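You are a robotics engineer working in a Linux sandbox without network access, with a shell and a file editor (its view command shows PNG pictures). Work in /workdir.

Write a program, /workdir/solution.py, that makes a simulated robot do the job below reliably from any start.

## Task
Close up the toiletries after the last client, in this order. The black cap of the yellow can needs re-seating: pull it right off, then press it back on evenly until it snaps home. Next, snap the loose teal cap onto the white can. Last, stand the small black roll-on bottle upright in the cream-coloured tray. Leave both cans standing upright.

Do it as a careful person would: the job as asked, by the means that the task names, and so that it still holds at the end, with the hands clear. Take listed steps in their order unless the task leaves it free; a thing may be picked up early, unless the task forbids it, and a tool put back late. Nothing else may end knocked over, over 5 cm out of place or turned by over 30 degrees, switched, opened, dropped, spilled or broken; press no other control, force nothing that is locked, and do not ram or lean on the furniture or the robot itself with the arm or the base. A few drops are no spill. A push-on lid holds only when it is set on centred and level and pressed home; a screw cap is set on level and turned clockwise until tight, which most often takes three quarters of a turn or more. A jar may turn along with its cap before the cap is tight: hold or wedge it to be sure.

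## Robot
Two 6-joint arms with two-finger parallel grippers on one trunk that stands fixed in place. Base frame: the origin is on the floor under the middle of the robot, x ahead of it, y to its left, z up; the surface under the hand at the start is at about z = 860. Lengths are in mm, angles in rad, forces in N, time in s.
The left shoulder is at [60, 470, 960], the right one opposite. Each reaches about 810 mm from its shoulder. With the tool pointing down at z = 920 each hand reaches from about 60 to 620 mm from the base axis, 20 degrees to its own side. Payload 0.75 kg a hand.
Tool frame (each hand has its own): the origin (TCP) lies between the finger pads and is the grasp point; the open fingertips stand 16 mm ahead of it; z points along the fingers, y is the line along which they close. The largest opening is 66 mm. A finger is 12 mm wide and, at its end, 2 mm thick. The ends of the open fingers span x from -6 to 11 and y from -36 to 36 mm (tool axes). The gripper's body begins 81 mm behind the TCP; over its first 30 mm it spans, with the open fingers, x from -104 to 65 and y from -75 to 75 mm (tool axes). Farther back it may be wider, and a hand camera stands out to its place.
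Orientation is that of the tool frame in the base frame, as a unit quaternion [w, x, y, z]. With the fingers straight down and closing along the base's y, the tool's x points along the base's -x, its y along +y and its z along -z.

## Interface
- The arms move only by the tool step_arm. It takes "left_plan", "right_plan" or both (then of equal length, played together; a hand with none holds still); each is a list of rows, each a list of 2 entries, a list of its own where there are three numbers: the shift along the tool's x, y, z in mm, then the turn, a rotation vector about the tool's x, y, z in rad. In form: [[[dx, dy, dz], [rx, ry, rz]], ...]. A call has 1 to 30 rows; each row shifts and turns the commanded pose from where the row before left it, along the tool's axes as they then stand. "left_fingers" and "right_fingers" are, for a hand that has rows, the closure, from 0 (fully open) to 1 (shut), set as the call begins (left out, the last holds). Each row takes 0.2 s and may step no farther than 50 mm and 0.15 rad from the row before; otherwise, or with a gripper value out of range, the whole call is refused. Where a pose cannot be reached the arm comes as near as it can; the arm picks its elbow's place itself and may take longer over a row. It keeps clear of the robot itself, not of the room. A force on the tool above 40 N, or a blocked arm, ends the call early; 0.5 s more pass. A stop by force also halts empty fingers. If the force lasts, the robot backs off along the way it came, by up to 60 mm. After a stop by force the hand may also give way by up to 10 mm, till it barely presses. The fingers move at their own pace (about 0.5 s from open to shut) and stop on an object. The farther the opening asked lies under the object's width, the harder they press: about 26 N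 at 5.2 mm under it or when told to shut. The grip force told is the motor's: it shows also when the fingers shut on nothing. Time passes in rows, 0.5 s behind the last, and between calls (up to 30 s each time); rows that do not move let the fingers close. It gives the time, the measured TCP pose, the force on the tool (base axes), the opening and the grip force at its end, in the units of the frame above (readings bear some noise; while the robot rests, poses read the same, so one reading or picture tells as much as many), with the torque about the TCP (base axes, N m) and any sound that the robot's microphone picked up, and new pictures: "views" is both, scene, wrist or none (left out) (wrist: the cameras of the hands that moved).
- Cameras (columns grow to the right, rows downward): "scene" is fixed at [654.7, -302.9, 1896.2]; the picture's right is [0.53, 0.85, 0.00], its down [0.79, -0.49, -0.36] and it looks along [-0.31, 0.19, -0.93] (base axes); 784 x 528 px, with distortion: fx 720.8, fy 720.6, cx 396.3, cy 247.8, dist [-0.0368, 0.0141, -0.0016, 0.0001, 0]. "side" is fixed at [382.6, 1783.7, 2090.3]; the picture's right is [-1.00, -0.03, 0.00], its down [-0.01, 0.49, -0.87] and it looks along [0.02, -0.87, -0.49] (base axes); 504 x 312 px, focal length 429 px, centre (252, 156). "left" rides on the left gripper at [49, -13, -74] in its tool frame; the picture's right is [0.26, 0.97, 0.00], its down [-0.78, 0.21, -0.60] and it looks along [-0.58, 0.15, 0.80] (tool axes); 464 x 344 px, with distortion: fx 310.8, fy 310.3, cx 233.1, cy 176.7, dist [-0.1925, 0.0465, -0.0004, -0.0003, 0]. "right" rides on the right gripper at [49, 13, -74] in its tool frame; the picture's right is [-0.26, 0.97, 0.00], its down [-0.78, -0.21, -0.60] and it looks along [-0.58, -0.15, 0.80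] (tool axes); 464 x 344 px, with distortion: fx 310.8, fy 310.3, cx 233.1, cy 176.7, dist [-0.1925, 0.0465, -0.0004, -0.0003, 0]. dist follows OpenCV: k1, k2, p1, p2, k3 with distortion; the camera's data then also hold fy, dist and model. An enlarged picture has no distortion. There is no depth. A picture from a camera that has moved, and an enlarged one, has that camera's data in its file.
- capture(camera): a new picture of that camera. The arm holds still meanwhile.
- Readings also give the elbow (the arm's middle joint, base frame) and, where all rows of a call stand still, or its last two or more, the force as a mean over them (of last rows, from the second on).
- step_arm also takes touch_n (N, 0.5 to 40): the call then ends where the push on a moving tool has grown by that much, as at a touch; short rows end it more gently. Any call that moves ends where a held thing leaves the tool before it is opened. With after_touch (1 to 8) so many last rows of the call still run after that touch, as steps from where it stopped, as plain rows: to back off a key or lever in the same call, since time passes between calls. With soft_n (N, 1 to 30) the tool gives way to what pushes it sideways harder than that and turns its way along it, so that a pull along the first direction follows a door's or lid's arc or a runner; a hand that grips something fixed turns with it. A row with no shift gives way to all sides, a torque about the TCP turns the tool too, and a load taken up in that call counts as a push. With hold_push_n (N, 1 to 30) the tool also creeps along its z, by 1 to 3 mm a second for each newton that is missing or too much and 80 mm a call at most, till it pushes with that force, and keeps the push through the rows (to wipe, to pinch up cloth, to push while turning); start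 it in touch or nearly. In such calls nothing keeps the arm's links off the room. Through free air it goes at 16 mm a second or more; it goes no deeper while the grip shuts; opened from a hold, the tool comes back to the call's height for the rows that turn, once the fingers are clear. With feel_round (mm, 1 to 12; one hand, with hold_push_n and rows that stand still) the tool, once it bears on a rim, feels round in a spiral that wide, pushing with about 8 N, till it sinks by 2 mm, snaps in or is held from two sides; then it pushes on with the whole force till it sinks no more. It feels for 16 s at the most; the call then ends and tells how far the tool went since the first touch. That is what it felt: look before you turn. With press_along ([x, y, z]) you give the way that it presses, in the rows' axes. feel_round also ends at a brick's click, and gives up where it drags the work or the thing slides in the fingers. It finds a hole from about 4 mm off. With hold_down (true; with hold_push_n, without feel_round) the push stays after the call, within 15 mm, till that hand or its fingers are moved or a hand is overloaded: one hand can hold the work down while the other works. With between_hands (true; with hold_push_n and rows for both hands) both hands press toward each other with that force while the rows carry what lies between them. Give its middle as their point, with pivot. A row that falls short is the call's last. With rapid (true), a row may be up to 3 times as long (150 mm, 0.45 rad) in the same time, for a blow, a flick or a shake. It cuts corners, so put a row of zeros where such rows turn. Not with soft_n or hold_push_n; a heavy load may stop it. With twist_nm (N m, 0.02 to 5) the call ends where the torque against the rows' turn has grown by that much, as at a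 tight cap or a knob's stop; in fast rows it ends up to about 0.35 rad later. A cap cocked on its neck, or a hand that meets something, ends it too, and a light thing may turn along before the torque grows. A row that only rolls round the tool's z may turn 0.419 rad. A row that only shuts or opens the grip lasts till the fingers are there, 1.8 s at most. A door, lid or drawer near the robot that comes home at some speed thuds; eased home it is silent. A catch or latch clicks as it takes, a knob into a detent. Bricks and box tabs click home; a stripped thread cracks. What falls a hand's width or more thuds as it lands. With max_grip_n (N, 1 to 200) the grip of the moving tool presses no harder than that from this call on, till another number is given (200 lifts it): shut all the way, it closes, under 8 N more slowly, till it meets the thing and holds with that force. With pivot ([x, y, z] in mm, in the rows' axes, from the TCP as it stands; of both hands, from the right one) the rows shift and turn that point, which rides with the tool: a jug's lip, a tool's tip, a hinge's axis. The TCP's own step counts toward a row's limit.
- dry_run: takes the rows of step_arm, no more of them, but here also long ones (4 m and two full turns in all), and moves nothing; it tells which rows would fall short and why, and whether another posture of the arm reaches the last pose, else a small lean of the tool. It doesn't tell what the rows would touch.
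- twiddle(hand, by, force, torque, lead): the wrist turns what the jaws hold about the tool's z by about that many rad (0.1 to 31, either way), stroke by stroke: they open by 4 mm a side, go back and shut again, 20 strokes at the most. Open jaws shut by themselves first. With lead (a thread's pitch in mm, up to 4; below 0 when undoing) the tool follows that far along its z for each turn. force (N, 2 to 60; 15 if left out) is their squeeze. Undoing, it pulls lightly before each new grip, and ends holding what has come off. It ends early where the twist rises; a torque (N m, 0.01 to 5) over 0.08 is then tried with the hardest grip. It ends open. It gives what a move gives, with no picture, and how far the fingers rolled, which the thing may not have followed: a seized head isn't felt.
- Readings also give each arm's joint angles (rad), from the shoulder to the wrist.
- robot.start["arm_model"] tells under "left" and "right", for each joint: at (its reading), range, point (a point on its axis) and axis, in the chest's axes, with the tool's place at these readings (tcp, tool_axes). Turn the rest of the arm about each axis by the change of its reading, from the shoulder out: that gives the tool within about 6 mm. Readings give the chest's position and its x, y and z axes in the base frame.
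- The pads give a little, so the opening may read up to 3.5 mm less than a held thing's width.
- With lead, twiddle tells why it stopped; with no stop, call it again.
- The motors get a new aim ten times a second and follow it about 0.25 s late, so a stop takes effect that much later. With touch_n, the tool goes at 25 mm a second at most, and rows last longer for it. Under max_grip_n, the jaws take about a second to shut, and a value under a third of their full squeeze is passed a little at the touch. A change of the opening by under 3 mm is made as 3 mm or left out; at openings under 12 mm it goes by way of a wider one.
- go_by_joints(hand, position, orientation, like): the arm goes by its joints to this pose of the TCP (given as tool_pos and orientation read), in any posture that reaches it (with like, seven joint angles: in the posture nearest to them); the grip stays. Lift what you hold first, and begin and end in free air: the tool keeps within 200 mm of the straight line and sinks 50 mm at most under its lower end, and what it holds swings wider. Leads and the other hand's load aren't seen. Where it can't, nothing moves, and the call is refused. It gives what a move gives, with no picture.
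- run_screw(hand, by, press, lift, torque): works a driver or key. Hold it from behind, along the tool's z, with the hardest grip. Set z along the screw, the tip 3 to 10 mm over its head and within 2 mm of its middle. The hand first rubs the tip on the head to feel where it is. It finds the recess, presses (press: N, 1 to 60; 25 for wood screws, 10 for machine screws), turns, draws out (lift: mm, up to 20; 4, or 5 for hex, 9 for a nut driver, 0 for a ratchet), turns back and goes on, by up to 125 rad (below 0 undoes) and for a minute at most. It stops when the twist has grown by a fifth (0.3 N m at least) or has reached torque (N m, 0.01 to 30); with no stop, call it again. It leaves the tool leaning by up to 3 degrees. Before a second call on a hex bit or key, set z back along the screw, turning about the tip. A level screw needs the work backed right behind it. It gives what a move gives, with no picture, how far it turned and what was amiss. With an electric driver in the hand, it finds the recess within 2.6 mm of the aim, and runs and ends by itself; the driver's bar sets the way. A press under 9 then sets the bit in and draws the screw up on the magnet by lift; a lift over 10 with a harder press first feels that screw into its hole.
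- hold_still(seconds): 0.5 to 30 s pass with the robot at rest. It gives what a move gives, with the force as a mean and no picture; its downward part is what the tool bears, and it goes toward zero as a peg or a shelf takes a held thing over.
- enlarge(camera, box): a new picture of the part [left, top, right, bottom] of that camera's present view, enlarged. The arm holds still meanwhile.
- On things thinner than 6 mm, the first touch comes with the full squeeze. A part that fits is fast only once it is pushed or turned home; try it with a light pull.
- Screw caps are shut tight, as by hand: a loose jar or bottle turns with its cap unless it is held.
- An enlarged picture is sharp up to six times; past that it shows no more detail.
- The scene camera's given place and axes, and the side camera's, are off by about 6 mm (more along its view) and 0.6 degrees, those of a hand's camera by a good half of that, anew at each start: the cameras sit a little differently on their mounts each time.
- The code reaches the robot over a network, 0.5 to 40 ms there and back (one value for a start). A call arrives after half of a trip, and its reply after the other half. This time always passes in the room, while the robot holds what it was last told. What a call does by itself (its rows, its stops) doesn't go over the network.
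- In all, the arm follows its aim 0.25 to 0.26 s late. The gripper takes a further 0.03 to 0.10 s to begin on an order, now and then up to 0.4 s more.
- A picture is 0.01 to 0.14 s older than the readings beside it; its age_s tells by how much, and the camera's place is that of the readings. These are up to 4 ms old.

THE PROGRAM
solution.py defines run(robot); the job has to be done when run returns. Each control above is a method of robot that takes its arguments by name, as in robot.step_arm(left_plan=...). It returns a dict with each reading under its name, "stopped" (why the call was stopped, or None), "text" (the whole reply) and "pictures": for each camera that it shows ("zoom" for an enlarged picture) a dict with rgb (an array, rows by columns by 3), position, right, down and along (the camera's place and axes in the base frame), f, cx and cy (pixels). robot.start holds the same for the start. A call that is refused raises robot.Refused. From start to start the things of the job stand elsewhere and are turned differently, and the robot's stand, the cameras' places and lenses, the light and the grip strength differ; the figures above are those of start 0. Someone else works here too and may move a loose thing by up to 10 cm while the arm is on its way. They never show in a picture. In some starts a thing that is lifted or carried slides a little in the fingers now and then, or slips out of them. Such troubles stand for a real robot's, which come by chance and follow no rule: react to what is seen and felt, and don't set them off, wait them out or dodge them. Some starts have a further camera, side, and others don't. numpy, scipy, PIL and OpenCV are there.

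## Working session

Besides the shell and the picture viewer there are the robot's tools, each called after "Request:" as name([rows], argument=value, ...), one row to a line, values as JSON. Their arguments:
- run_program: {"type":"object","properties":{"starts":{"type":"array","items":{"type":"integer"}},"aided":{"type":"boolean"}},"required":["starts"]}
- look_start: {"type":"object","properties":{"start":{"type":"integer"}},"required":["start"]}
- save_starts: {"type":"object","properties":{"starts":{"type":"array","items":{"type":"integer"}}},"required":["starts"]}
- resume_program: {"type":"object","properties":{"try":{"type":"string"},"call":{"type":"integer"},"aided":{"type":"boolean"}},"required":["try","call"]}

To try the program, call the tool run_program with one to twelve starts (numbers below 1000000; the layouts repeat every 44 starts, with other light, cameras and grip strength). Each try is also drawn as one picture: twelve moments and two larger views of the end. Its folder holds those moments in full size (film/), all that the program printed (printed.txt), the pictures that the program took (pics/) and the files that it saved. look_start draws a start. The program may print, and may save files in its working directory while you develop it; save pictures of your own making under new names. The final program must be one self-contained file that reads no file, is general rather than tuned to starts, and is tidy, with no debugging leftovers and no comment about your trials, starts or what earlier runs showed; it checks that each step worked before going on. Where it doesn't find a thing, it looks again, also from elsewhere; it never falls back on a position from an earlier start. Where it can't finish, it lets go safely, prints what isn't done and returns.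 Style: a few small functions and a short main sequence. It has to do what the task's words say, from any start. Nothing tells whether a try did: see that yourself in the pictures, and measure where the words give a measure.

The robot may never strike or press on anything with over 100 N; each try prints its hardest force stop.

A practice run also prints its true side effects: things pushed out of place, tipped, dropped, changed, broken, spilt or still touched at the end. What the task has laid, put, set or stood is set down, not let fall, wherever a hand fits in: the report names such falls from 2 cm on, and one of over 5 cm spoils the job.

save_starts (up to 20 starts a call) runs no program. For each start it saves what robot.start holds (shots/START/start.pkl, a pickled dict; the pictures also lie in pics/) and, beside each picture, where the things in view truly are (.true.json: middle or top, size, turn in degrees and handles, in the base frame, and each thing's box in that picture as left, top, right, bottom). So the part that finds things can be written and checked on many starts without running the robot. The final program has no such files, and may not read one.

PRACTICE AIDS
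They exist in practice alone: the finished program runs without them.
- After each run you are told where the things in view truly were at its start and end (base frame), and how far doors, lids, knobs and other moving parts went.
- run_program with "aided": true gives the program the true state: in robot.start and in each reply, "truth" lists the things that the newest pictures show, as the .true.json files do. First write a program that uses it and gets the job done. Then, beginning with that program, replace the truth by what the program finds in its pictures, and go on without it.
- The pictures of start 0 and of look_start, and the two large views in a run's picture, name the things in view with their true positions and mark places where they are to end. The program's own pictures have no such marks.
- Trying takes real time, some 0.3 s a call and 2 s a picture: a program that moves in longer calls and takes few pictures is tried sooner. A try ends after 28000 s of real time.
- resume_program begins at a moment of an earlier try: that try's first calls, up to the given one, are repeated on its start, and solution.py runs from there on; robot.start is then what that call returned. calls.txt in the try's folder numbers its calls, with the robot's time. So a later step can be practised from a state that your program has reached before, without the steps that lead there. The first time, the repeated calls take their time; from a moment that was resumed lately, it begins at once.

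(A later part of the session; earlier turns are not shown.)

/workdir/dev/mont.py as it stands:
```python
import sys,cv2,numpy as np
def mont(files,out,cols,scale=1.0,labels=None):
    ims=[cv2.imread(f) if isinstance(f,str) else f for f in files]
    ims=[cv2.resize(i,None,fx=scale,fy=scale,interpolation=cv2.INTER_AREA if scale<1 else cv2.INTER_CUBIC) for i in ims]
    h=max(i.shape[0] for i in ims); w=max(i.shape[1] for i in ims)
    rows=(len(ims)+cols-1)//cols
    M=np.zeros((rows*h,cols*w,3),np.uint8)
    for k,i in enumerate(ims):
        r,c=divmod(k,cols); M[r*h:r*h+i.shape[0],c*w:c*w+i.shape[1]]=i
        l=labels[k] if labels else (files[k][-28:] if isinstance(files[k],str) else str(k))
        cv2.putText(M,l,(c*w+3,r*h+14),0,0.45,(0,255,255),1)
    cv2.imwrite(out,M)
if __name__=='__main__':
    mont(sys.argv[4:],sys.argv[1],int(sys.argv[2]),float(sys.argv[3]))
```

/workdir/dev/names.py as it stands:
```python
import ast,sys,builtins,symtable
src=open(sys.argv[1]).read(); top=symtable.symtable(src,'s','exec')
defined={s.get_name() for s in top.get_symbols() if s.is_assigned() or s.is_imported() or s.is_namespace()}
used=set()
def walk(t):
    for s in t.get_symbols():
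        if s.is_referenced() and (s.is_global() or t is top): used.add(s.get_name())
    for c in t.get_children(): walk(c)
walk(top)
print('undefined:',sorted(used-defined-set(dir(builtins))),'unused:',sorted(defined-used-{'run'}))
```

Request:
run_program(starts=[0,2,5,8,13,16,27,35], aided=true)

```text
start 0: the program ran to its end; ended at 114 s after 69 calls; force stops 0; side effects: none; picture: runs/027_start0/film.png
truly, at the start (base frame, mm): mousse can middle [574.0, -105.0, 950.0], turned 141.0 degrees; dry shampoo can middle [540.0, 73.0, 950.0], turned -65.0 degrees; roll on bottle middle [465.0, -360.0, 904.0], turned 82.0 degrees; sorting tray top [395.0, -156.0, 864.0], turned 103.0 degrees; bath sponge middle [400.0, -450.0, 876.0]; dry shampoo cap middle [390.0, 230.0, 884.0], turned -90.0 degrees; sorting tray middle [395.0, -156.0, 882.0], turned 103.0 degrees; mousse cap middle [574.0, -105.0, 1035.0], turned 141.0 degrees; glass cloth middle [652.0, -482.0, 863.0], its own corners [[534.0, -376.0, 863.0], [544.0, -593.0, 863.0], [763.0, -584.0, 863.0], [754.0, -367.0, 863.0]], 100% lying open; rechargeable battery middle [630.0, 88.0, 885.0], turned -90.0 degrees
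truly, at the end (base frame, mm): mousse can middle [574.0, -105.0, 950.0], turned 141.0 degrees; dry shampoo can middle [540.0, 73.0, 950.0], turned -65.0 degrees; roll on bottle middle [407.0, -159.0, 908.0], turned 163.0 degrees; sorting tray top [395.0, -156.0, 864.0], turned 103.0 degrees; dry shampoo cap middle [390.0, 230.0, 884.0], turned -90.0 degrees; sorting tray middle [395.0, -156.0, 882.0], turned 103.0 degrees
truly, parts that move: water flosser switch turns from 0 (shut) to 20 (open) degrees: -0 at the start, -0 to -0 on the way, -0 at the end; battery charger switch turns from 0 (shut) to 20 (open) degrees: 0 at the start, 0 to 0 on the way, 0 at the end; charger contact spring slides from 0 (shut) to 5 (open) mm: -0 at the start, -0 to -0 on the way, -0 at the end
All done

start 2: the program ran to its end; ended at 203 s after 107 calls; force stops 0; side effects: none; picture: runs/027_start2/film.png
truly, at the start (base frame, mm): mousse can middle [511.0, -78.0, 950.0], turned 68.0 degrees; dry shampoo can middle [506.0, 45.0, 950.0], turned 116.0 degrees; roll on bottle middle [262.0, -512.0, 904.0], turned -151.0 degrees; sorting tray top [496.0, -322.0, 864.0], turned -178.0 degrees; mousse cap middle [511.0, -78.0, 1035.0], turned 68.0 degrees; sorting tray middle [496.0, -322.0, 882.0], turned -178.0 degrees; pumice stone middle [580.0, 590.0, 872.0], turned -75.0 degrees; teal gel nail stand middle [580.0, 350.0, 873.0], turned -90.0 degrees; dry shampoo cap middle [390.0, 130.0, 884.0], turned -90.0 degrees; red gel nail stand middle [630.0, 450.0, 873.0], turned -90.0 degrees
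truly, at the end (base frame, mm): mousse can middle [511.0, -78.0, 950.0], turned 68.0 degrees; dry shampoo can middle [506.0, 45.0, 950.0], turned 116.0 degrees; roll on bottle middle [496.0, -329.0, 908.0], turned 23.0 degrees; sorting tray top [493.0, -331.0, 864.0], turned -176.0 degrees; dry shampoo cap middle [390.0, 130.0, 884.0], turned -90.0 degrees
truly, parts that move: water flosser switch turns from 0 (shut) to 20 (open) degrees: -0 at the start, -0 to -0 on the way, -0 at the end; battery charger switch turns from 0 (shut) to 20 (open) degrees: 0 at the start, 0 to 0 on the way, 0 at the end; lipstick drawer slides from 0 (shut) to 400 (open) mm: 0 at the start, 0 to 0 on the way, 0 at the end
Setback: the roll-on is not where it was
All done

start 5: the program ran to its end; ended at 190 s after 93 calls; force stops 0; side effects: roll on was dropped, not set down; roll on bottle was let fall 6 cm into its place; picture: runs/027_start5/film.png
truly, at the start (base frame, mm): mousse can middle [592.0, -96.0, 950.0], turned -179.0 degrees; dry shampoo can middle [592.0, 98.0, 950.0], turned 9.0 degrees; roll on bottle middle [386.0, -344.0, 904.0], turned -73.0 degrees; sorting tray top [554.0, -265.0, 864.0], turned -41.0 degrees; mousse cap middle [592.0, -96.0, 1035.0], turned -179.0 degrees; sorting tray middle [554.0, -265.0, 882.0], turned -41.0 degrees; dry shampoo cap middle [440.0, 180.0, 884.0], turned -90.0 degrees; bath sponge middle [450.0, -500.0, 876.0]; teal gel nail stand middle [630.0, 400.0, 873.0], turned -90.0 degrees
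truly, at the end (base frame, mm): mousse can middle [592.0, -96.0, 950.0], turned -179.0 degrees; dry shampoo can middle [592.0, 98.0, 950.0], turned 9.0 degrees; roll on bottle middle [522.0, -307.0, 908.0], turned -74.0 degrees; sorting tray top [554.0, -265.0, 864.0], turned -41.0 degrees
truly, parts that move: water flosser switch turns from 0 (shut) to 20 (open) degrees: -0 at the start, -0 to -0 on the way, -0 at the end; battery charger switch turns from 0 (shut) to 20 (open) degrees: 0 at the start, 0 to 0 on the way, 0 at the end
Setback: there is no safe way to reach in
Setback: there is no safe way to reach in
Setback: there is no safe way to reach in
Setback: there is no safe way to reach in
Setback: there is no safe way to reach in
Setback: there is no safe way to reach in
Setback: there is no safe way to reach in
Not done: standing the roll-on in the tray

start 8: the program ran to its end; ended at 310 s after 107 calls; force stops 0; side effects: roll on tipped; roll on was dropped, not set down; roll on bottle was let fall 7 cm into its place; picture: runs/027_start8/film.png
truly, at the start (base frame, mm): mousse can middle [418.0, -55.0, 950.0], turned 1.0 degrees; dry shampoo can middle [464.0, 66.0, 950.0], turned 111.0 degrees; roll on bottle middle [319.0, -400.0, 904.0], turned -126.0 degrees; sorting tray top [497.0, -287.0, 864.0], turned 43.0 degrees; mousse cap middle [418.0, -55.0, 1035.0], turned 1.0 degrees; dry shampoo cap middle [390.0, 130.0, 884.0], turned -90.0 degrees; sorting tray middle [497.0, -287.0, 882.0], turned 43.0 degrees; wax tin middle [620.0, 150.0, 895.0], turned -90.0 degrees; rechargeable battery middle [630.0, -12.0, 885.0], turned -90.0 degrees; rechargeable battery middle [630.0, -76.0, 885.0], turned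 -90.0 degrees
truly, at the end (base frame, mm): mousse can middle [418.0, -55.0, 950.0], turned 1.0 degrees; dry shampoo can middle [464.0, 66.0, 950.0], turned 111.0 degrees; roll on bottle middle [528.0, -245.0, 902.0], turned -146.0 degrees; sorting tray top [498.0, -286.0, 864.0], turned 43.0 degrees; mousse cap middle [418.0, -55.0, 1035.0], turned 1.0 degrees; dry shampoo cap middle [390.0, 130.0, 884.0], turned -90.0 degrees
truly, parts that move: water flosser switch turns from 0 (shut) to 20 (open) degrees: -0 at the start, -0 to -0 on the way, -0 at the end; battery charger switch turns from 0 (shut) to 20 (open) degrees: 0 at the start, 0 to 0 on the way, 0 at the end
Setback: the roll-on is not where it was
Setback: the roll-on is not where it was
Setback: the roll-on is not where it was
Setback: the roll-on is not where it was
Setback: the roll-on is not where it was
Setback: the roll-on is not where it was
Setback: the roll-on is not where it was
Setback: the roll-on is not seen standing
Setback: the roll-on is not seen standing
Setback: the roll-on is not seen standing
Setback: the roll-on is not seen standing
Setback: the roll-on is not seen standing
Setback: the roll-on is not seen standing
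Setback: the roll-on is not seen standing
Not done: standing up what fell over, standing the roll-on in the tray

start 13: the program ran to its end; ended at 256 s after 164 calls; force stops 0; side effects: roll on was dropped, not set down; roll on bottle was let fall 7 cm into its place; picture: runs/027_start13/film.png
truly, at the start (base frame, mm): mousse can middle [519.0, 43.0, 950.0], turned 108.0 degrees; dry shampoo can middle [512.0, 118.0, 950.0], turned 98.0 degrees; roll on bottle middle [316.0, -317.0, 904.0], turned -90.0 degrees; sorting tray top [532.0, -241.0, 864.0], turned 171.0 degrees; bath sponge middle [400.0, -450.0, 876.0]; mousse cap middle [519.0, 43.0, 1035.0], turned 108.0 degrees; dry shampoo cap middle [390.0, 230.0, 884.0], turned -90.0 degrees; sorting tray middle [532.0, -241.0, 882.0], turned 171.0 degrees; glass cloth middle [652.0, -482.0, 863.0], its own corners [[534.0, -376.0, 863.0], [544.0, -593.0, 863.0], [763.0, -584.0, 863.0], [754.0, -367.0, 863.0]], 100% lying open
truly, at the end (base frame, mm): mousse can middle [519.0, 43.0, 950.0], turned 108.0 degrees; dry shampoo can middle [512.0, 118.0, 950.0], turned 98.0 degrees; roll on bottle middle [558.0, -231.0, 908.0], turned -80.0 degrees; sorting tray top [532.0, -241.0, 864.0], turned 171.0 degrees; dry shampoo cap middle [390.0, 230.0, 884.0], turned -90.0 degrees
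truly, parts that move: lipstick drawer slides from 0 (shut) to 400 (open) mm: 0 at the start, 0 to 0 on the way, 0 at the end; water flosser switch turns from 0 (shut) to 20 (open) degrees: -0 at the start, -0 to -0 on the way, -0 at the end; battery charger switch turns from 0 (shut) to 20 (open) degrees: 0 at the start, 0 to 0 on the way, 0 at the end
Setback: the roll-on is not where it was
Setback: the roll-on is not where it was
Setback: the roll-on is not where it was
Setback: the roll-on is not where it was
Setback: the roll-on is not where it was
Setback: the roll-on is not where it was
Setback: the roll-on is not where it was
Not done: standing the roll-on in the tray

start 16: the program ran to its end; ended at 460 s after 223 calls; force stops 0; side effects: roll on tipped; picture: runs/027_start16/film.png
truly, at the start (base frame, mm): mousse can middle [442.0, -107.0, 950.0], turned 88.0 degrees; dry shampoo can middle [408.0, 90.0, 950.0], turned 79.0 degrees; roll on bottle middle [315.0, -446.0, 904.0], turned 36.0 degrees; sorting tray top [328.0, -267.0, 864.0], turned -170.0 degrees; mousse cap middle [442.0, -107.0, 1035.0], turned 88.0 degrees; sorting tray middle [328.0, -267.0, 882.0], turned -170.0 degrees; dry shampoo cap middle [390.0, 180.0, 884.0], turned -90.0 degrees; teal gel nail stand middle [580.0, 400.0, 873.0], turned -90.0 degrees; bath sponge middle [400.0, -500.0, 876.0]; pumice stone middle [580.0, 640.0, 872.0], turned -75.0 degrees; red gel nail stand middle [630.0, 500.0, 873.0], turned -90.0 degrees; nail polish bottle middle [610.0, 300.0, 896.0], turned -70.0 degrees
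truly, at the end (base frame, mm): mousse can middle [442.0, -107.0, 950.0], turned 88.0 degrees; dry shampoo can middle [408.0, 90.0, 950.0], turned 79.0 degrees; roll on bottle middle [321.0, -28.0, 904.0], turned 106.0 degrees; sorting tray top [328.0, -266.0, 864.0], turned -170.0 degrees; sorting tray middle [328.0, -266.0, 882.0], turned -170.0 degrees; mousse cap middle [442.0, -107.0, 1035.0], turned 88.0 degrees; dry shampoo cap middle [390.0, 180.0, 884.0], turned -90.0 degrees
truly, parts that move: wax warmer dial turns from 0 (shut) to 240 (open) degrees: 0 at the start, 0 to 0 on the way, 0 at the end; nail lamp start button slides from 0 (shut) to 3 (open) mm: -0 at the start, -0 to -0 on the way, -0 at the end; battery charger switch turns from 0 (shut) to 20 (open) degrees: 0 at the start, 0 to 0 on the way, 0 at the end
Setback: the roll-on is not where it was
Setback: the roll-on is not where it was
Setback: the roll-on is not where it was
Setback: there is no safe way to reach in
Setback: the roll-on is not where it was
Setback: the roll-on is not where it was
Setback: the roll-on is not seen standing
Setback: the roll-on is not seen standing
Setback: the roll-on is not seen standing
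Setback: the roll-on is not seen standing
Setback: the roll-on is not seen standing
Setback: the roll-on is not seen standing
Setback: the roll-on is not seen standing
Not done: standing up what fell over, standing the roll-on in the tray

start 27: the program ran to its end; ended at 15 s after 8 calls; force stops 0; side effects: none; picture: runs/027_start27/film.png
truly, at the start (base frame, mm): mousse can middle [465.0, -92.0, 950.0], turned 23.0 degrees; dry shampoo can middle [535.0, 116.0, 950.0], turned 28.0 degrees; roll on bottle middle [323.0, -507.0, 904.0], turned -84.0 degrees; sorting tray top [418.0, -257.0, 864.0], turned 179.0 degrees; mousse cap middle [465.0, -92.0, 1035.0], turned 23.0 degrees; sorting tray middle [418.0, -257.0, 882.0], turned 179.0 degrees; dry shampoo cap middle [440.0, 180.0, 884.0], turned -90.0 degrees
truly, at the end (base frame, mm): mousse can middle [465.0, -92.0, 950.0], turned 23.0 degrees; dry shampoo can middle [535.0, 116.0, 950.0], turned 28.0 degrees; roll on bottle middle [323.0, -507.0, 904.0], turned -84.0 degrees; sorting tray top [418.0, -257.0, 864.0], turned 179.0 degrees; bath sponge middle [450.0, -500.0, 876.0]; sorting tray middle [418.0, -257.0, 882.0], turned 179.0 degrees
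CRASH Trouble('the roll-on is not where it was')

start 35: the program ran to its end; ended at 169 s after 94 calls; force stops 0; side effects: none; picture: runs/027_start35/film.png
truly, at the start (base frame, mm): mousse can middle [622.0, -129.0, 950.0], turned 72.0 degrees; dry shampoo can middle [668.0, 136.0, 950.0], turned -29.0 degrees; roll on bottle middle [410.0, -497.0, 904.0], turned 149.0 degrees; sorting tray top [413.0, -220.0, 864.0], turned -24.0 degrees; bath sponge middle [500.0, -450.0, 876.0]; sorting tray middle [413.0, -220.0, 882.0], turned -24.0 degrees; dry shampoo cap middle [490.0, 230.0, 884.0], turned -90.0 degrees; mousse cap middle [622.0, -129.0, 1035.0], turned 72.0 degrees
truly, at the end (base frame, mm): mousse can middle [622.0, -129.0, 950.0], turned 72.0 degrees; dry shampoo can middle [668.0, 136.0, 950.0], turned -29.0 degrees; roll on bottle middle [421.0, -216.0, 908.0], turned 108.0 degrees; sorting tray middle [413.0, -220.0, 882.0], turned -24.0 degrees
truly, parts that move: lipstick drawer slides from 0 (shut) to 400 (open) mm: 0 at the start, 0 to 0 on the way, 0 at the end; battery drawer slides from 0 (shut) to 400 (open) mm: 0 at the start, 0 to 0 on the way, 0 at the end
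All done
```

```bash
cd /workdir; for s in 27 13 16 8 2; do echo == $s; grep "DROPPED\|SURVEY\|PLAN\|SEE\|TRUE" runs/027_start$s/out.txt | sed 's/yellow can[^|]*|//; s/white can[^|]*|//; s/teal cap[^|]*|//; s/  */ /g; s/[YW]([^)]*)//g; s/[BT]c([^)]*)//g' | awk -v s=$s 'BEGIN{p=(s==27)} /DROPPED/{p=1} p' | cut -c1-130 | head -$([ $s = 16 ] && echo 34 || echo 10); done
```

```text
== 27
 TRUE   Ro(323,-507,z860,t0)  Tr(418,-257,z860,t0) 
 SURVEY roll-on [ 334. -530.] 0.56 | tray [ 431. -276.] 0.54 | 
 PLAN plan_transfer (26.9 (right h42/y-12/p90 h42/y28/p90))
 SEE d00 roll-on s=0.47 top=[ 333.6 -496.9 916.1] d=[-0.1 33.2 -6.9] tilt=[ 2.5 -1.7]
== 13
DROPPED 1.1
 TRUE Ro(558,-231,z864,t0)
 SURVEY tray [ 524. -255.] 0.76 | roll-on [ 546. -239.] 0.67 | 
 PLAN plan_transfer (4.2 (right h42/y35/p90 h42/y25/p90))
 SEE d04 roll-on s=0.58 top=[ 561.6 -230. 925.1] d=[15.4 8.8 2.1] tilt=[0.9 2.7]
 SEE d05 roll-on s=0.51 top=[ 560. -229.7 924.9] d=[-1.6 0.3 -0.2] tilt=[0.8 2.5]
 SEE d06 roll-on s=0.45 top=[ 559. -229.7 924.7] d=[-1. -0. -0.3] tilt=[0.8 2.5]
 SURVEY tray [ 524. -255.] 0.76 | roll-on [ 546. -239.] 0.67 | 
 PLAN plan_transfer (4.2 (right h42/y35/p90 h42/y25/p90))
 SEE d07 roll-on s=0.58 top=[ 561.3 -230.1 925.3] d=[15.1 8.7 2.3] tilt=[0.8 2.5]
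== 16
DROPPED 0.9
 TRUE Ro(312,-210,z856,t64) Tr(328,-266,z860,t0)
 SURVEY tray [ 341. -264.] 0.61 | roll-on [ 275. -170.] LIES -70 0.35 |
 PLAN plan_righting (23.8 ([277. 0. 860.][0. 0. 1.] right h44/y-70/p30 h44/y45/p30))
 SEE d04 roll-on s=0.54 top=[ 318.3 -251. 885.1] d=[ 21.3 -21.7 4.1] tilt=[ 9.7 -56. ]
 SEE d05 roll-on s=0.49 top=[ 315.1 -248.3 889.9] d=[-3.2 2.7 4.8] tilt=[ 9.8 -56. ]
 TRUE Ro(329,-212,z872,t66)
 SEE d06 roll-on s=0.45 top=[ 330.4 -246.6 906. ] d=[ 1.2 -4.6 -0. ] tilt=[ 10.7 -55.8]
 SEE d07 roll-on s=0.50 top=[ 329.7 -226.5 919.6] d=[ 0.5 15.5 13.5] tilt=[ 5.6 -56.6]
 SEE d08 roll-on s=0.50 top=[ 330.1 -249.2 893.7] d=[ 1.2 -8.3 -9.3] tilt=[ 9.7 -53. ]
 SEE d09 roll-on s=0.44 top=[ 331.1 -250.3 899.2] d=[ 1.8 -7.8 -10.1] tilt=[ 9.4 -56.5]
 SEE d10 roll-on s=0.44 top=[ 323.8 -217.3 903.2] d=[-4.8 22. 3.1] tilt=[ 8.1 -51.1]
 SEE d11 roll-on s=0.48 top=[ 325.7 -232. 908.7] d=[-3.6 10.4 -3.8] tilt=[ 12.3 -55. ]
 SEE d12 roll-on s=0.47 top=[ 323.2 -215.1 925. ] d=[-5. 22.1 27.4] tilt=[ 10.2 -45.9]
 SEE d13 roll-on s=0.48 top=[ 330.2 -234.9 899.2] d=[ 0.9 7. -16.5] tilt=[ 9. -51.8]
 TRUE Ro(316,-30,z916,t176)
 SEE d14 roll-on s=0.50 top=[ 307. -17.8 1006.2] d=[-0.4 -0.2 0. ] tilt=[0.3 0.3]
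 SEE d15 roll-on s=0.53 top=[ 322.9 -11. 1003.6] d=[15.5 6.6 -2.6] tilt=[0.9 3.6]
 SEE d16 roll-on s=0.54 top=[ 317.2 -11.6 1003.8] d=[ 6.3 2.5 -0.6] tilt=[8.2 5.9]
 SEE d17 roll-on s=0.51 top=[ 321.6 -3.2 1004.9] d=[18. 18.2 -2.2] tilt=[-4.5 -7.7]
 SEE d18 roll-on s=0.53 top=[ 308.8 -15.7 1006.8] d=[-5.5 -4.8 5. ] tilt=[11.9 13.7]
 SEE d19 roll-on s=0.49 top=[ 319.7 -5.3 1002.6] d=[19.8 19.8 -4.4] tilt=[-10.6 -14.6]
 SEE d20 roll-on s=0.50 top=[ 318. -6.5 1008.6] d=[ 0.8 1.5 10.2] tilt=[17.9 21.2]
 SEE d21 roll-on s=0.49 top=[316.7 -16.9 995.5] d=[ 20.6 12. -10.5] tilt=[-19.4 -15.6]
 TRUE Ro(321,-28,z860,t180)
 SURVEY tray [ 341. -262.] 0.80 | roll-on [343. -28.] LIES 50 0.35 |
 PLAN plan_righting (29.5 ([278. -50. 881.][-0. 1. 0.] right h44/y50/p-30 h44/y92/p-30))
 SEE d22 roll-on s=0.37 top=[392.2 18.8 909.9] d=[ 8.6 -1. 28.9] tilt=[35.5 45. ]
 SURVEY tray [ 341. -262.] 0.80 | roll-on [285. -83.] LIES 60 0.33 |
 PLAN plan_righting (30 ([278. -50. 881.][-0. 1. 0.] right h44/y60/p-20 h44/y92/p-20))
 SEE d23 roll-on s=0.47 top=[329.6 -32.7 834.8] d=[ 13.1 -4.7 -46.2] tilt=[23.5 52.2]
 SURVEY tray [ 341. -262.] 0.80 | roll-on [285. -83.] LIES 60 0.33 |
 PLAN plan_righting (30 ([278. -50. 881.][-0. 1. 0.] right h44/y60/p-20 h44/y92/p-20))
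 SEE d24 roll-on s=0.44 top=[327.4 -12.5 931.8] d=[10.9 15.6 50.8] tilt=[24. 52.]
== 8
DROPPED 1.0
 TRUE Ro(528,-245,z859,t61)
 SURVEY tray [ 496. -299.] 0.69 | roll-on [ 505. -293.] LIES 60 0.44 | 
 PLAN plan_righting (14.0 ([ 333. -350. 881.][-0. -1. 0.] right h44/y60/p-20 h44/y-92/p-20))
 TRUE Tr(498,-286,z860,t0)
 SEE d04 roll-on s=0.57 top=[ 536.5 -234.1 909.9] d=[-0.5 4.3 28.9] tilt=[33.5 43.3]
 SEE d05 roll-on s=0.47 top=[ 536.5 -231.3 908.1] d=[ 0. 2.8 -1.8] tilt=[34. 42.8]
 SURVEY tray [ 496. -299.] 0.69 | roll-on [ 505. -293.] LIES 60 0.43 | 
 PLAN plan_righting (14.0 ([ 333. -350. 881.][-0. -1. 0.] right h44/y60/p-20 h44/y-92/p-20))
 SEE d06 roll-on s=0.56 top=[ 536.5 -234.2 910.4] d=[-0.5 4.2 29.4] tilt=[33.4 43.1]
== 2
DROPPED 1.0
 TRUE Ro(474,-392,z856,t61)
 SURVEY tray [ 507. -333.] 0.65 | roll-on [ 489. -360.] LIES -90 0.44 | 
 PLAN plan_righting (25.9 ([ 317. -350. 881.][-0. -1. 0.] right h44/y-90/p-30 h44/y-92/p-30))
 TRUE Tr(496,-326,z860,t0)
 SEE d04 roll-on s=0.49 top=[ 467.8 -457.8 861.6] d=[-21.7 -35.2 -19.4] tilt=[ -4.6 -56.7]
 TRUE Ro(473,-398,z859,t64) Tr(494,-330,z860,t3)
 SEE d05 roll-on s=0.42 top=[ 460.7 -467. 852.4] d=[-7.1 -9.2 -9.2] tilt=[ -4.5 -56.7]
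 TRUE Ro(472,-398,z856,t61)
 SURVEY tray [ 503. -338.] 0.67 | roll-on [ 488. -364.] LIES -90 0.45 | 
```

```bash
cd /workdir; python3 dev/mont.py /tmp/m.png 3 0.62 runs/027_start27/d00.jpg runs/027_start13/d06.jpg runs/027_start16/d04.jpg runs/027_start8/d04.jpg runs/027_start8/d05.jpg runs/027_start2/d04.jpg
```

```text
(no output)
```

View /tmp/m.png

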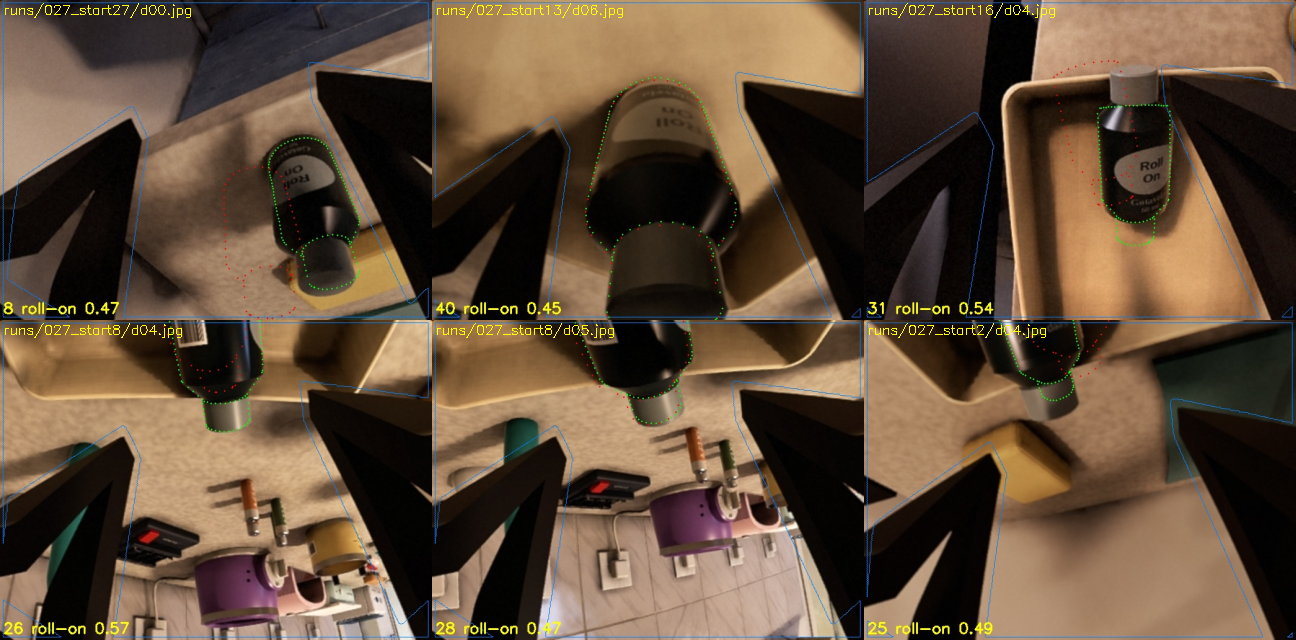

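```bash
cd /workdir/dev; cat build.sh; wc -l src/*.py; cat src/a_geo.py
```

```text
#!/bin/bash
cd /workdir/dev/src; cat a_geo.py b_vis.py c_arm.py d_plan.py e_job.py > ../../solution.py
python3 ../names.py ../../solution.py
if [ "$1" = dev ]; then cat z_dev.py >> ../../solution.py; fi
if [ -n "$2" ]; then cat $2 >> ../../solution.py; fi
cd /tmp; python3 -c "import runpy; runpy.run_path('/workdir/solution.py')" && wc -l /workdir/solution.py
   46 src/a_geo.py
  248 src/b_vis.py
  232 src/c_arm.py
  239 src/d_plan.py
  438 src/e_job.py
    8 src/x1.py
   17 src/x2.py
   25 src/x3.py
   21 src/x4.py
    9 src/x5.py
   86 src/z_dev.py
 1369 total
"""Re-seat the yellow can's cap, cap the white can, stand the roll-on bottle in the tray.

Lengths are in mm. Things are found by matching their outlines and colours: roughly in the
scene camera, then closely in the camera of the hand that is about to touch them.
"""
from collections import Counter, namedtuple
from functools import cache
from itertools import product

import cv2
import numpy as np
from scipy.spatial.transform import Rotation

DEG = np.pi / 180
UP = np.array([0.0, 0.0, 1.0])
LEVEL = np.eye(3)[:2]
WORKTOP = 860


# ---------------------------------------------------------------- geometry

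def unit(v):
    return v / np.maximum(np.linalg.norm(v, axis=-1, keepdims=True), 1e-9)


def turn(vector):
    return cv2.Rodrigues(np.array(vector, float))[0]


def turn_vector(R):
    return Rotation.from_matrix(R).as_rotvec()


def turn_between(a, b):
    normal = np.cross(a, b)
    return turn(unit(normal) * np.arctan2(np.linalg.norm(normal), a @ b))


def heading(yaw):
    return np.array([np.cos(yaw), np.sin(yaw), 0.0])


def aim(yaw, pitch):
    """Tool axes for fingers that point along yaw and dip by pitch, with the camera underneath."""
    return turn(UP * yaw) @ turn([0, np.pi / 2 + pitch, 0])
```

```bash
cd /workdir/dev; cat src/b_vis.py
```

```text
# ---------------------------------------------------------------- the things

# A colour is (mean, spread) of log brightness, red-green and yellow-blue, against the room's beige.
BLACK = (-1.5, -0.03, -0.15), (0.4, 0.2, 0.25)
YELLOW = (-0.45, 0.18, 0.6), (0.5, 0.15, 0.25)
WHITE = (-0.1, -0.03, -0.1), (0.5, 0.15, 0.22)
STEEL = (-0.64, 0.07, 0.07), (0.25, 0.1, 0.15)
TEAL = (-0.6, -0.55, -0.32), (0.5, 0.2, 0.2)
GREY = (-0.45, -0.09, -0.13), (0.35, 0.1, 0.15)
CREAM = (0.02, 0.03, 0.22), (0.3, 0.1, 0.15)

# A round thing, from its foot up: radius, height, colour of the band above, whether the ring shows.
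Thing = namedtuple('Thing', 'name rings')
SEAT = 151.8  # the height of a seated cap's rim on its can
DOME = ((25, 149.6, STEEL, True), (13.6, 164.1, None, False), (6.9, 164.1, WHITE, False), (6.9, 180, WHITE, False))


def cap_rings(colour, z=0):
    return (26, z, colour, True), (26, z + 39.7, colour, False), (20.9, z + 47.5, colour, False)


YELLOW_CAN = Thing('yellow can', ((25, 0, YELLOW, False), (25, 149.6, None, True)) + cap_rings(BLACK, SEAT))
YELLOW_OPEN = Thing('yellow can', ((25, 0, YELLOW, False),) + DOME)
WHITE_CAN = Thing('white can', ((25, 0, WHITE, False), (25, 149.6, None, True)) + cap_rings(TEAL, SEAT))
WHITE_OPEN = Thing('white can', ((25, 0, WHITE, False),) + DOME)
BLACK_CAP = Thing('black cap', cap_rings(BLACK))
TEAL_CAP = Thing('teal cap', cap_rings(TEAL))
ROLL_ON = Thing('roll-on', ((21, 4.4, None, False), (21, 59.5, BLACK, False), (12.2, 71.5, GREY, True),
                            (12.2, 87.2, GREY, False), (11.3, 88, GREY, False)))
TRAY = Thing('tray', ())
YELLOW_SET, WHITE_SET = (YELLOW_CAN, YELLOW_OPEN, BLACK_CAP), (WHITE_CAN, WHITE_OPEN, TEAL_CAP)

# Where a thing was seen, and how well. The axis of the tray is the direction of its short side.
Sight = namedtuple('Sight', 'score thing foot axis')
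SURE = 0.48  # the score of a close look that can be trusted


def model(thing, foot, axis, eye, gap=2.5):
    """What an eye sees of a thing: outline points, their tangents, and points by colour."""
    if thing is TRAY:
        return tray_model(foot, axis)
    height = (eye - foot) @ axis
    toward = eye - foot - height * axis
    far = max(np.linalg.norm(toward), 1e-6)
    frame = np.array([toward / far, np.cross(axis, toward / far), axis])
    rz = np.array([ring[:2] for ring in thing.rings], float)
    rz = np.vstack([[0, rz[0, 1]], rz, [0, rz[-1, 1]]])
    slope = unit(np.diff(rz, axis=0))

    def ring(r, z, phi):
        return np.stack(np.broadcast_arrays(r * np.cos(phi), r * np.sin(phi), z), -1).reshape(-1, 3)

    def facing(k, phi):
        return slope[k, 1] * (far * np.cos(phi) - rz[k, 0]) - slope[k, 0] * (height - rz[k, 1])

    def in_sight(points):
        ray = unit([far, 0, height] - points)
        probe = points[:, None] + ray[:, None] * np.geomspace(2, 120, 10)[:, None]
        radius = np.interp(probe[..., 2], rz[1:-1, 1] + 1e-6 * np.arange(len(rz) - 2), rz[1:-1, 0], 0, 0)
        return (np.hypot(probe[..., 0], probe[..., 1]) > radius - 0.3).all(1)

    points, tangents, patches = [], [], []
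    for k, (r, z, colour, shows) in enumerate(thing.rings, 1):
        phi = np.linspace(-np.pi, np.pi, int(2 * np.pi * r / gap), endpoint=False)
        below, above = facing(k - 1, phi) > 0, facing(k, phi) > 0
        phi = phi[(below | above) if shows else (below ^ above)]
        points.append(ring(r, z, phi))
        tangents.append(ring(1, 0, phi + np.pi / 2))
        cos = (r + slope[k, 0] * (height - z) / slope[k, 1]) / far if slope[k, 1] > 0.2 else 1
        for side in (np.arccos(cos), -np.arccos(cos)) if abs(cos) < 1 else ():
            band = np.linspace(rz[k], rz[k + 1], max(4, int(np.linalg.norm(rz[k + 1] - rz[k]) / gap)))[1:-1]
            points.append(ring(band[:, 0], band[:, 1], side))
            tangents.append(ring(slope[k, 0], slope[k, 1], np.full(len(band), side)))
        if colour:
            phi = np.linspace(-np.pi, np.pi, 12, endpoint=False)
            band = np.linspace(rz[k], rz[k + 1], 5)[1:-1]
            skin = ring(band[:, :1], band[:, 1:], phi[facing(k, phi) > 0.2 * np.hypot(far, height - z)])
            patches.append((colour, foot + skin[in_sight(skin)] @ frame))
    points, tangents = np.vstack(points), np.vstack(tangents)
    keep = in_sight(points) & (np.linalg.norm(np.cross(tangents, unit([far, 0, height] - points)), axis=1) > 0.25)
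    return foot + points[keep] @ frame, tangents[keep] @ frame, patches


def tray_model(foot, axis):
    """Both edges of the tray's rim, and its floor."""
    axes = np.array([axis, np.cross(UP, axis), UP])
    along = np.linspace(-0.85, 0.85, 9)[:, None]
    points, tangents = [], []
    for half, k, sign in product(((85, 100), (79, 94)), (0, 1), (1, -1)):
        points.append(UP * 45 + sign * half[k] * axes[k] + along * half[1 - k] * axes[1 - k])
        tangents.append(np.tile(axes[1 - k], (len(along), 1)))
    floor = np.array(list(product((-45, 0, 45), (-55, 0, 55), (4,)))) @ axes
    return foot + np.vstack(points), np.vstack(tangents), [(CREAM, foot + floor)]


# ---------------------------------------------------------------- seeing

class View:
    """A picture with its camera; free marks the pixels that the robot does not cover."""
    PAD = 250

    def __init__(self, picture, beige=None):
        self.picture = picture
        self.eye = np.array(picture['position'], float)
        self.axes = np.array([picture[k] for k in ('right', 'down', 'along')], float)
        light = np.log(cv2.GaussianBlur(picture['rgb'].astype(np.float32), (0, 0), 0.7) + 25)
        tone = light @ np.float32([[1 / 3, 1.5, 0.75], [1 / 3, -1.5, 0.75], [1 / 3, 0, -1.5]])
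        self.beige = np.median(tone[tone[..., 0] >= np.median(tone[..., 0])], axis=0) if beige is None else beige
        self.tone = tone - self.beige
        self.free = np.pad(np.ones(np.array(tone.shape[:2]) - 6, np.uint8), 3)
        self.maps = {}

    def project(self, points):
        c = self.picture
        d = (points - self.eye) @ self.axes.T
        xy = d[..., :2] / np.maximum(d[..., 2:], 1)
        k1, k2 = c.get('dist', (0, 0))[:2]
        r2 = np.minimum((xy ** 2).sum(-1, keepdims=True), 2)
        return xy * (1 + k1 * r2 + k2 * r2 ** 2) * [c['f'], c.get('fy', c['f'])] + [c['cx'], c['cy']]

    def outline(self, points, tangents):
        uv = self.project(points)
        return uv, unit(self.project(points + 0.1 * tangents) - uv)[:, ::-1] * [1, -1]

    def hide(self, points):
        hull = cv2.convexHull(self.project(points).clip(-3000, 3000).astype(np.int32))
        cv2.polylines(cv2.fillConvexPoly(self.free, hull, 0), [hull], True, 0, 4)
        self.maps = {}

    def shows(self, uv):
        u, v = np.moveaxis(np.rint(uv).astype(int), -1, 0)
        return self.free[v.clip(0, len(self.free) - 1), u.clip(0, self.free.shape[1] - 1)] > 0

    def sample(self, uv):
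        return cv2.remap(self.tone, uv.astype(np.float32), None, cv2.INTER_LINEAR, borderMode=cv2.BORDER_REPLICATE)

    def edge_map(self, direction):
        """How clearly each pixel is an edge that faces this way, counted in twelfths of a half turn."""
        if direction not in self.maps:
            gx, gy = (cv2.Sobel(self.tone, cv2.CV_32F, dx, 1 - dx) / 8 for dx in (1, 0))
            c, s = np.float32(heading(direction * np.pi / 12)[:2])
            step = (np.linalg.norm(gx * c + gy * s, axis=2) - 2 * np.linalg.norm(gy * c - gx * s, axis=2)).clip(0)
            self.maps[direction] = np.pad(cv2.GaussianBlur(step / (step + 0.03), (0, 0), 1.3) * self.free, self.PAD)
        return self.maps[direction]

    def colour_map(self, colour):
        if colour not in self.maps:
            misfit = (((self.tone - np.float32(colour[0])) / np.float32(colour[1])) ** 2).sum(2)
            self.maps[colour] = np.pad(np.exp(-misfit / 4) * self.free, self.PAD)
        return self.maps[colour]

    def sweep(self, points, tangents, patches, reach):
        """How well a model's edges and colours agree with the picture, for each shift of it in pixels."""
        def total(maps, uv):
            corner = np.rint(uv).astype(int) + self.PAD - reach
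            side = 2 * reach + 1
            return sum((m[v:v + side, u:u + side] for m, (u, v) in zip(maps, corner)
                        if 0 <= u <= m.shape[1] - side and 0 <= v <= m.shape[0] - side), np.zeros((side, side), 'f'))
        uv, normal = self.outline(points, tangents)
        bins = np.rint(np.arctan2(normal[:, 1], normal[:, 0]) / np.pi * 12).astype(int) % 12
        edges = total(map(self.edge_map, bins), uv) / len(uv)
        colours = sum(total([self.colour_map(c)] * len(p), self.project(p)) for c, p in patches)
        return edges, colours / max(1, sum(len(p) for _, p in patches))

    def steps(self, uv, normal, reach):
        """Offset and strength of the edges that cross each point's normal."""
        offset = np.arange(-reach - 1, reach + 1.01, 0.5)
        line = uv[:, None] + offset[:, None] * normal[:, None]
        tone = sum(self.sample(line + k * normal[:, None, ::-1] * [1, -1]) for k in (-1.5, 0, 1.5)) / 3
        step = np.linalg.norm(tone[:, 2:] - tone[:, :-2], axis=2)
        a, b, c = step[:, :-2], step[:, 1:-1], step[:, 2:]
        peak = (b > a) & (b >= c) & self.shows(line[:, 2:-2])
        return offset[2:-2] + 0.25 * (a - c) / np.minimum(a - 2 * b + c, -1e-9), peak * b / (b + 0.03)


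def slide(view, sight, span, ways, gap=4):
    """Shift a sight by up to span along two ways, to where the picture agrees best with it."""
    shape = model(sight.thing, sight.foot, sight.axis, view.eye, gap)
    middle = shape[0][np.linalg.norm(view.project(shape[0]) - view.project(view.eye + view.axes[2]), axis=1).argmin()]
    reach = min(int(span * view.picture['f'] / np.linalg.norm(middle - view.eye)) + 2, 110)
    edges, colours = view.sweep(*shape, reach)
    score = edges * (colours + 0.2)
    row, column = np.unravel_index(score.argmax(), score.shape)
    pixels = view.project(middle + ways) - view.project(middle)
    move = np.linalg.lstsq(pixels.T, [column - reach, row - reach], rcond=None)[0] @ ways
    return sight._replace(score=float(score[row, column]), foot=sight.foot + move)


def ranked(sights):
    return sorted(sights, key=lambda sight: -sight.score)


def apart(sight, other):
    return np.linalg.norm(sight.foot - other.foot) if other else np.inf


def lies(sight):
    return sight.thing is not TRAY and sight.axis[2] < 0.5


def scan(view, thing, lying=False):
    """The likeliest places on the whole counter for a thing, standing or lying on its side."""
    z = WORKTOP + (thing.rings[0][0] if lying else 0)
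    cells = [np.array([x, y, z], float) for x in range(260, 780, 100) for y in range(-650, 500, 100)]
    yaws = range(0, 360, 10) if lying else range(0, 180, 5) if thing is TRAY else ()
    rough = [slide(view, Sight(0, thing, foot, axis), 70, LEVEL)
             for foot in cells if view.shows(view.project(foot)) for axis in [heading(yaw * DEG) for yaw in yaws] or [UP]]
    fine = ranked(slide(view, sight, 8, LEVEL) for sight in ranked(rough)[:20])
    return [sight for k, sight in enumerate(fine) if all(apart(sight, better) > 20 for better in fine[:k])][:3]


def refine(view, sight, sway):
    """Pull a sight onto the nearest edges; sway is about how far its axis may be off."""
    thing, foot, axis = sight[1:]
    tilts = np.linalg.svd(axis[None])[2][1:]
    prior = np.diag([15.0 ** -2] * 3 + [sway ** -2] * 2)
    for reach in (8, 6, 4, 3, 2, 2):
        points, tangents, _ = model(thing, foot, axis, view.eye)
        uv, normal = view.outline(points, tangents)
        seen = view.shows(uv)
        if seen.sum() < 15:
            return sight._replace(score=0)
        points, uv, normal = points[seen], uv[seen], normal[seen]
        offset, strength = view.steps(uv, normal, reach + 2)
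        middle = foot + axis * ((points - foot) @ axis).mean()
        moves = [*np.eye(3), *(np.cross(tilt, points - middle) for tilt in tilts)]
        J = np.stack([((view.project(points + 1e-4 * m) - uv) * normal).sum(1) * 1e4 for m in moves], 1)
        change, undo = np.zeros(5), np.r_[0, 0, 0, tilts @ np.cross(axis, sight.axis)]
        for spread in reach / np.array([1.5, 2.2, 3]):
            weight = strength ** 2 * np.exp(-0.5 * ((offset - (J @ change)[:, None]) / spread) ** 2) / 4
            pick = np.arange(len(uv)), weight.argmax(1)
            change = np.linalg.solve((J.T * weight[pick]) @ J + prior, J.T @ (weight * offset)[pick] + prior @ undo)
        R = turn(change[3:] @ tilts)
        foot, axis = middle + change[:3] + R @ (foot - middle), R @ axis
    agreement = strength[pick] * np.exp(-0.5 * (offset[pick] - J @ change) ** 2)
    return Sight(float(agreement.sum() / (len(uv) + 6)), thing, foot, axis)


def locate(view, sight, span, sway):
    """Find a thing in a close view, within span of where it is expected and about sway of its lean."""
    top = sight.thing.rings[-1][1] - 25
    centre = sight.foot + top * sight.axis
    ray = unit(centre - view.eye)
    axes = [turn(ray * roll) @ sight.axis for roll in np.arange(-5, 6) * 0.035 if abs(roll) <= 1.5 * sway]
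    rough = [ranked(slide(view, sight._replace(foot=centre + ray * depth - top * axis, axis=axis), span, view.axes[:2], 2.5)
                    for axis in axes)[0] for depth in np.linspace(-span, span, 2 * int(span / 5) + 3)]
    return ranked(refine(view, guess, sway) for guess in rough)[0]
```

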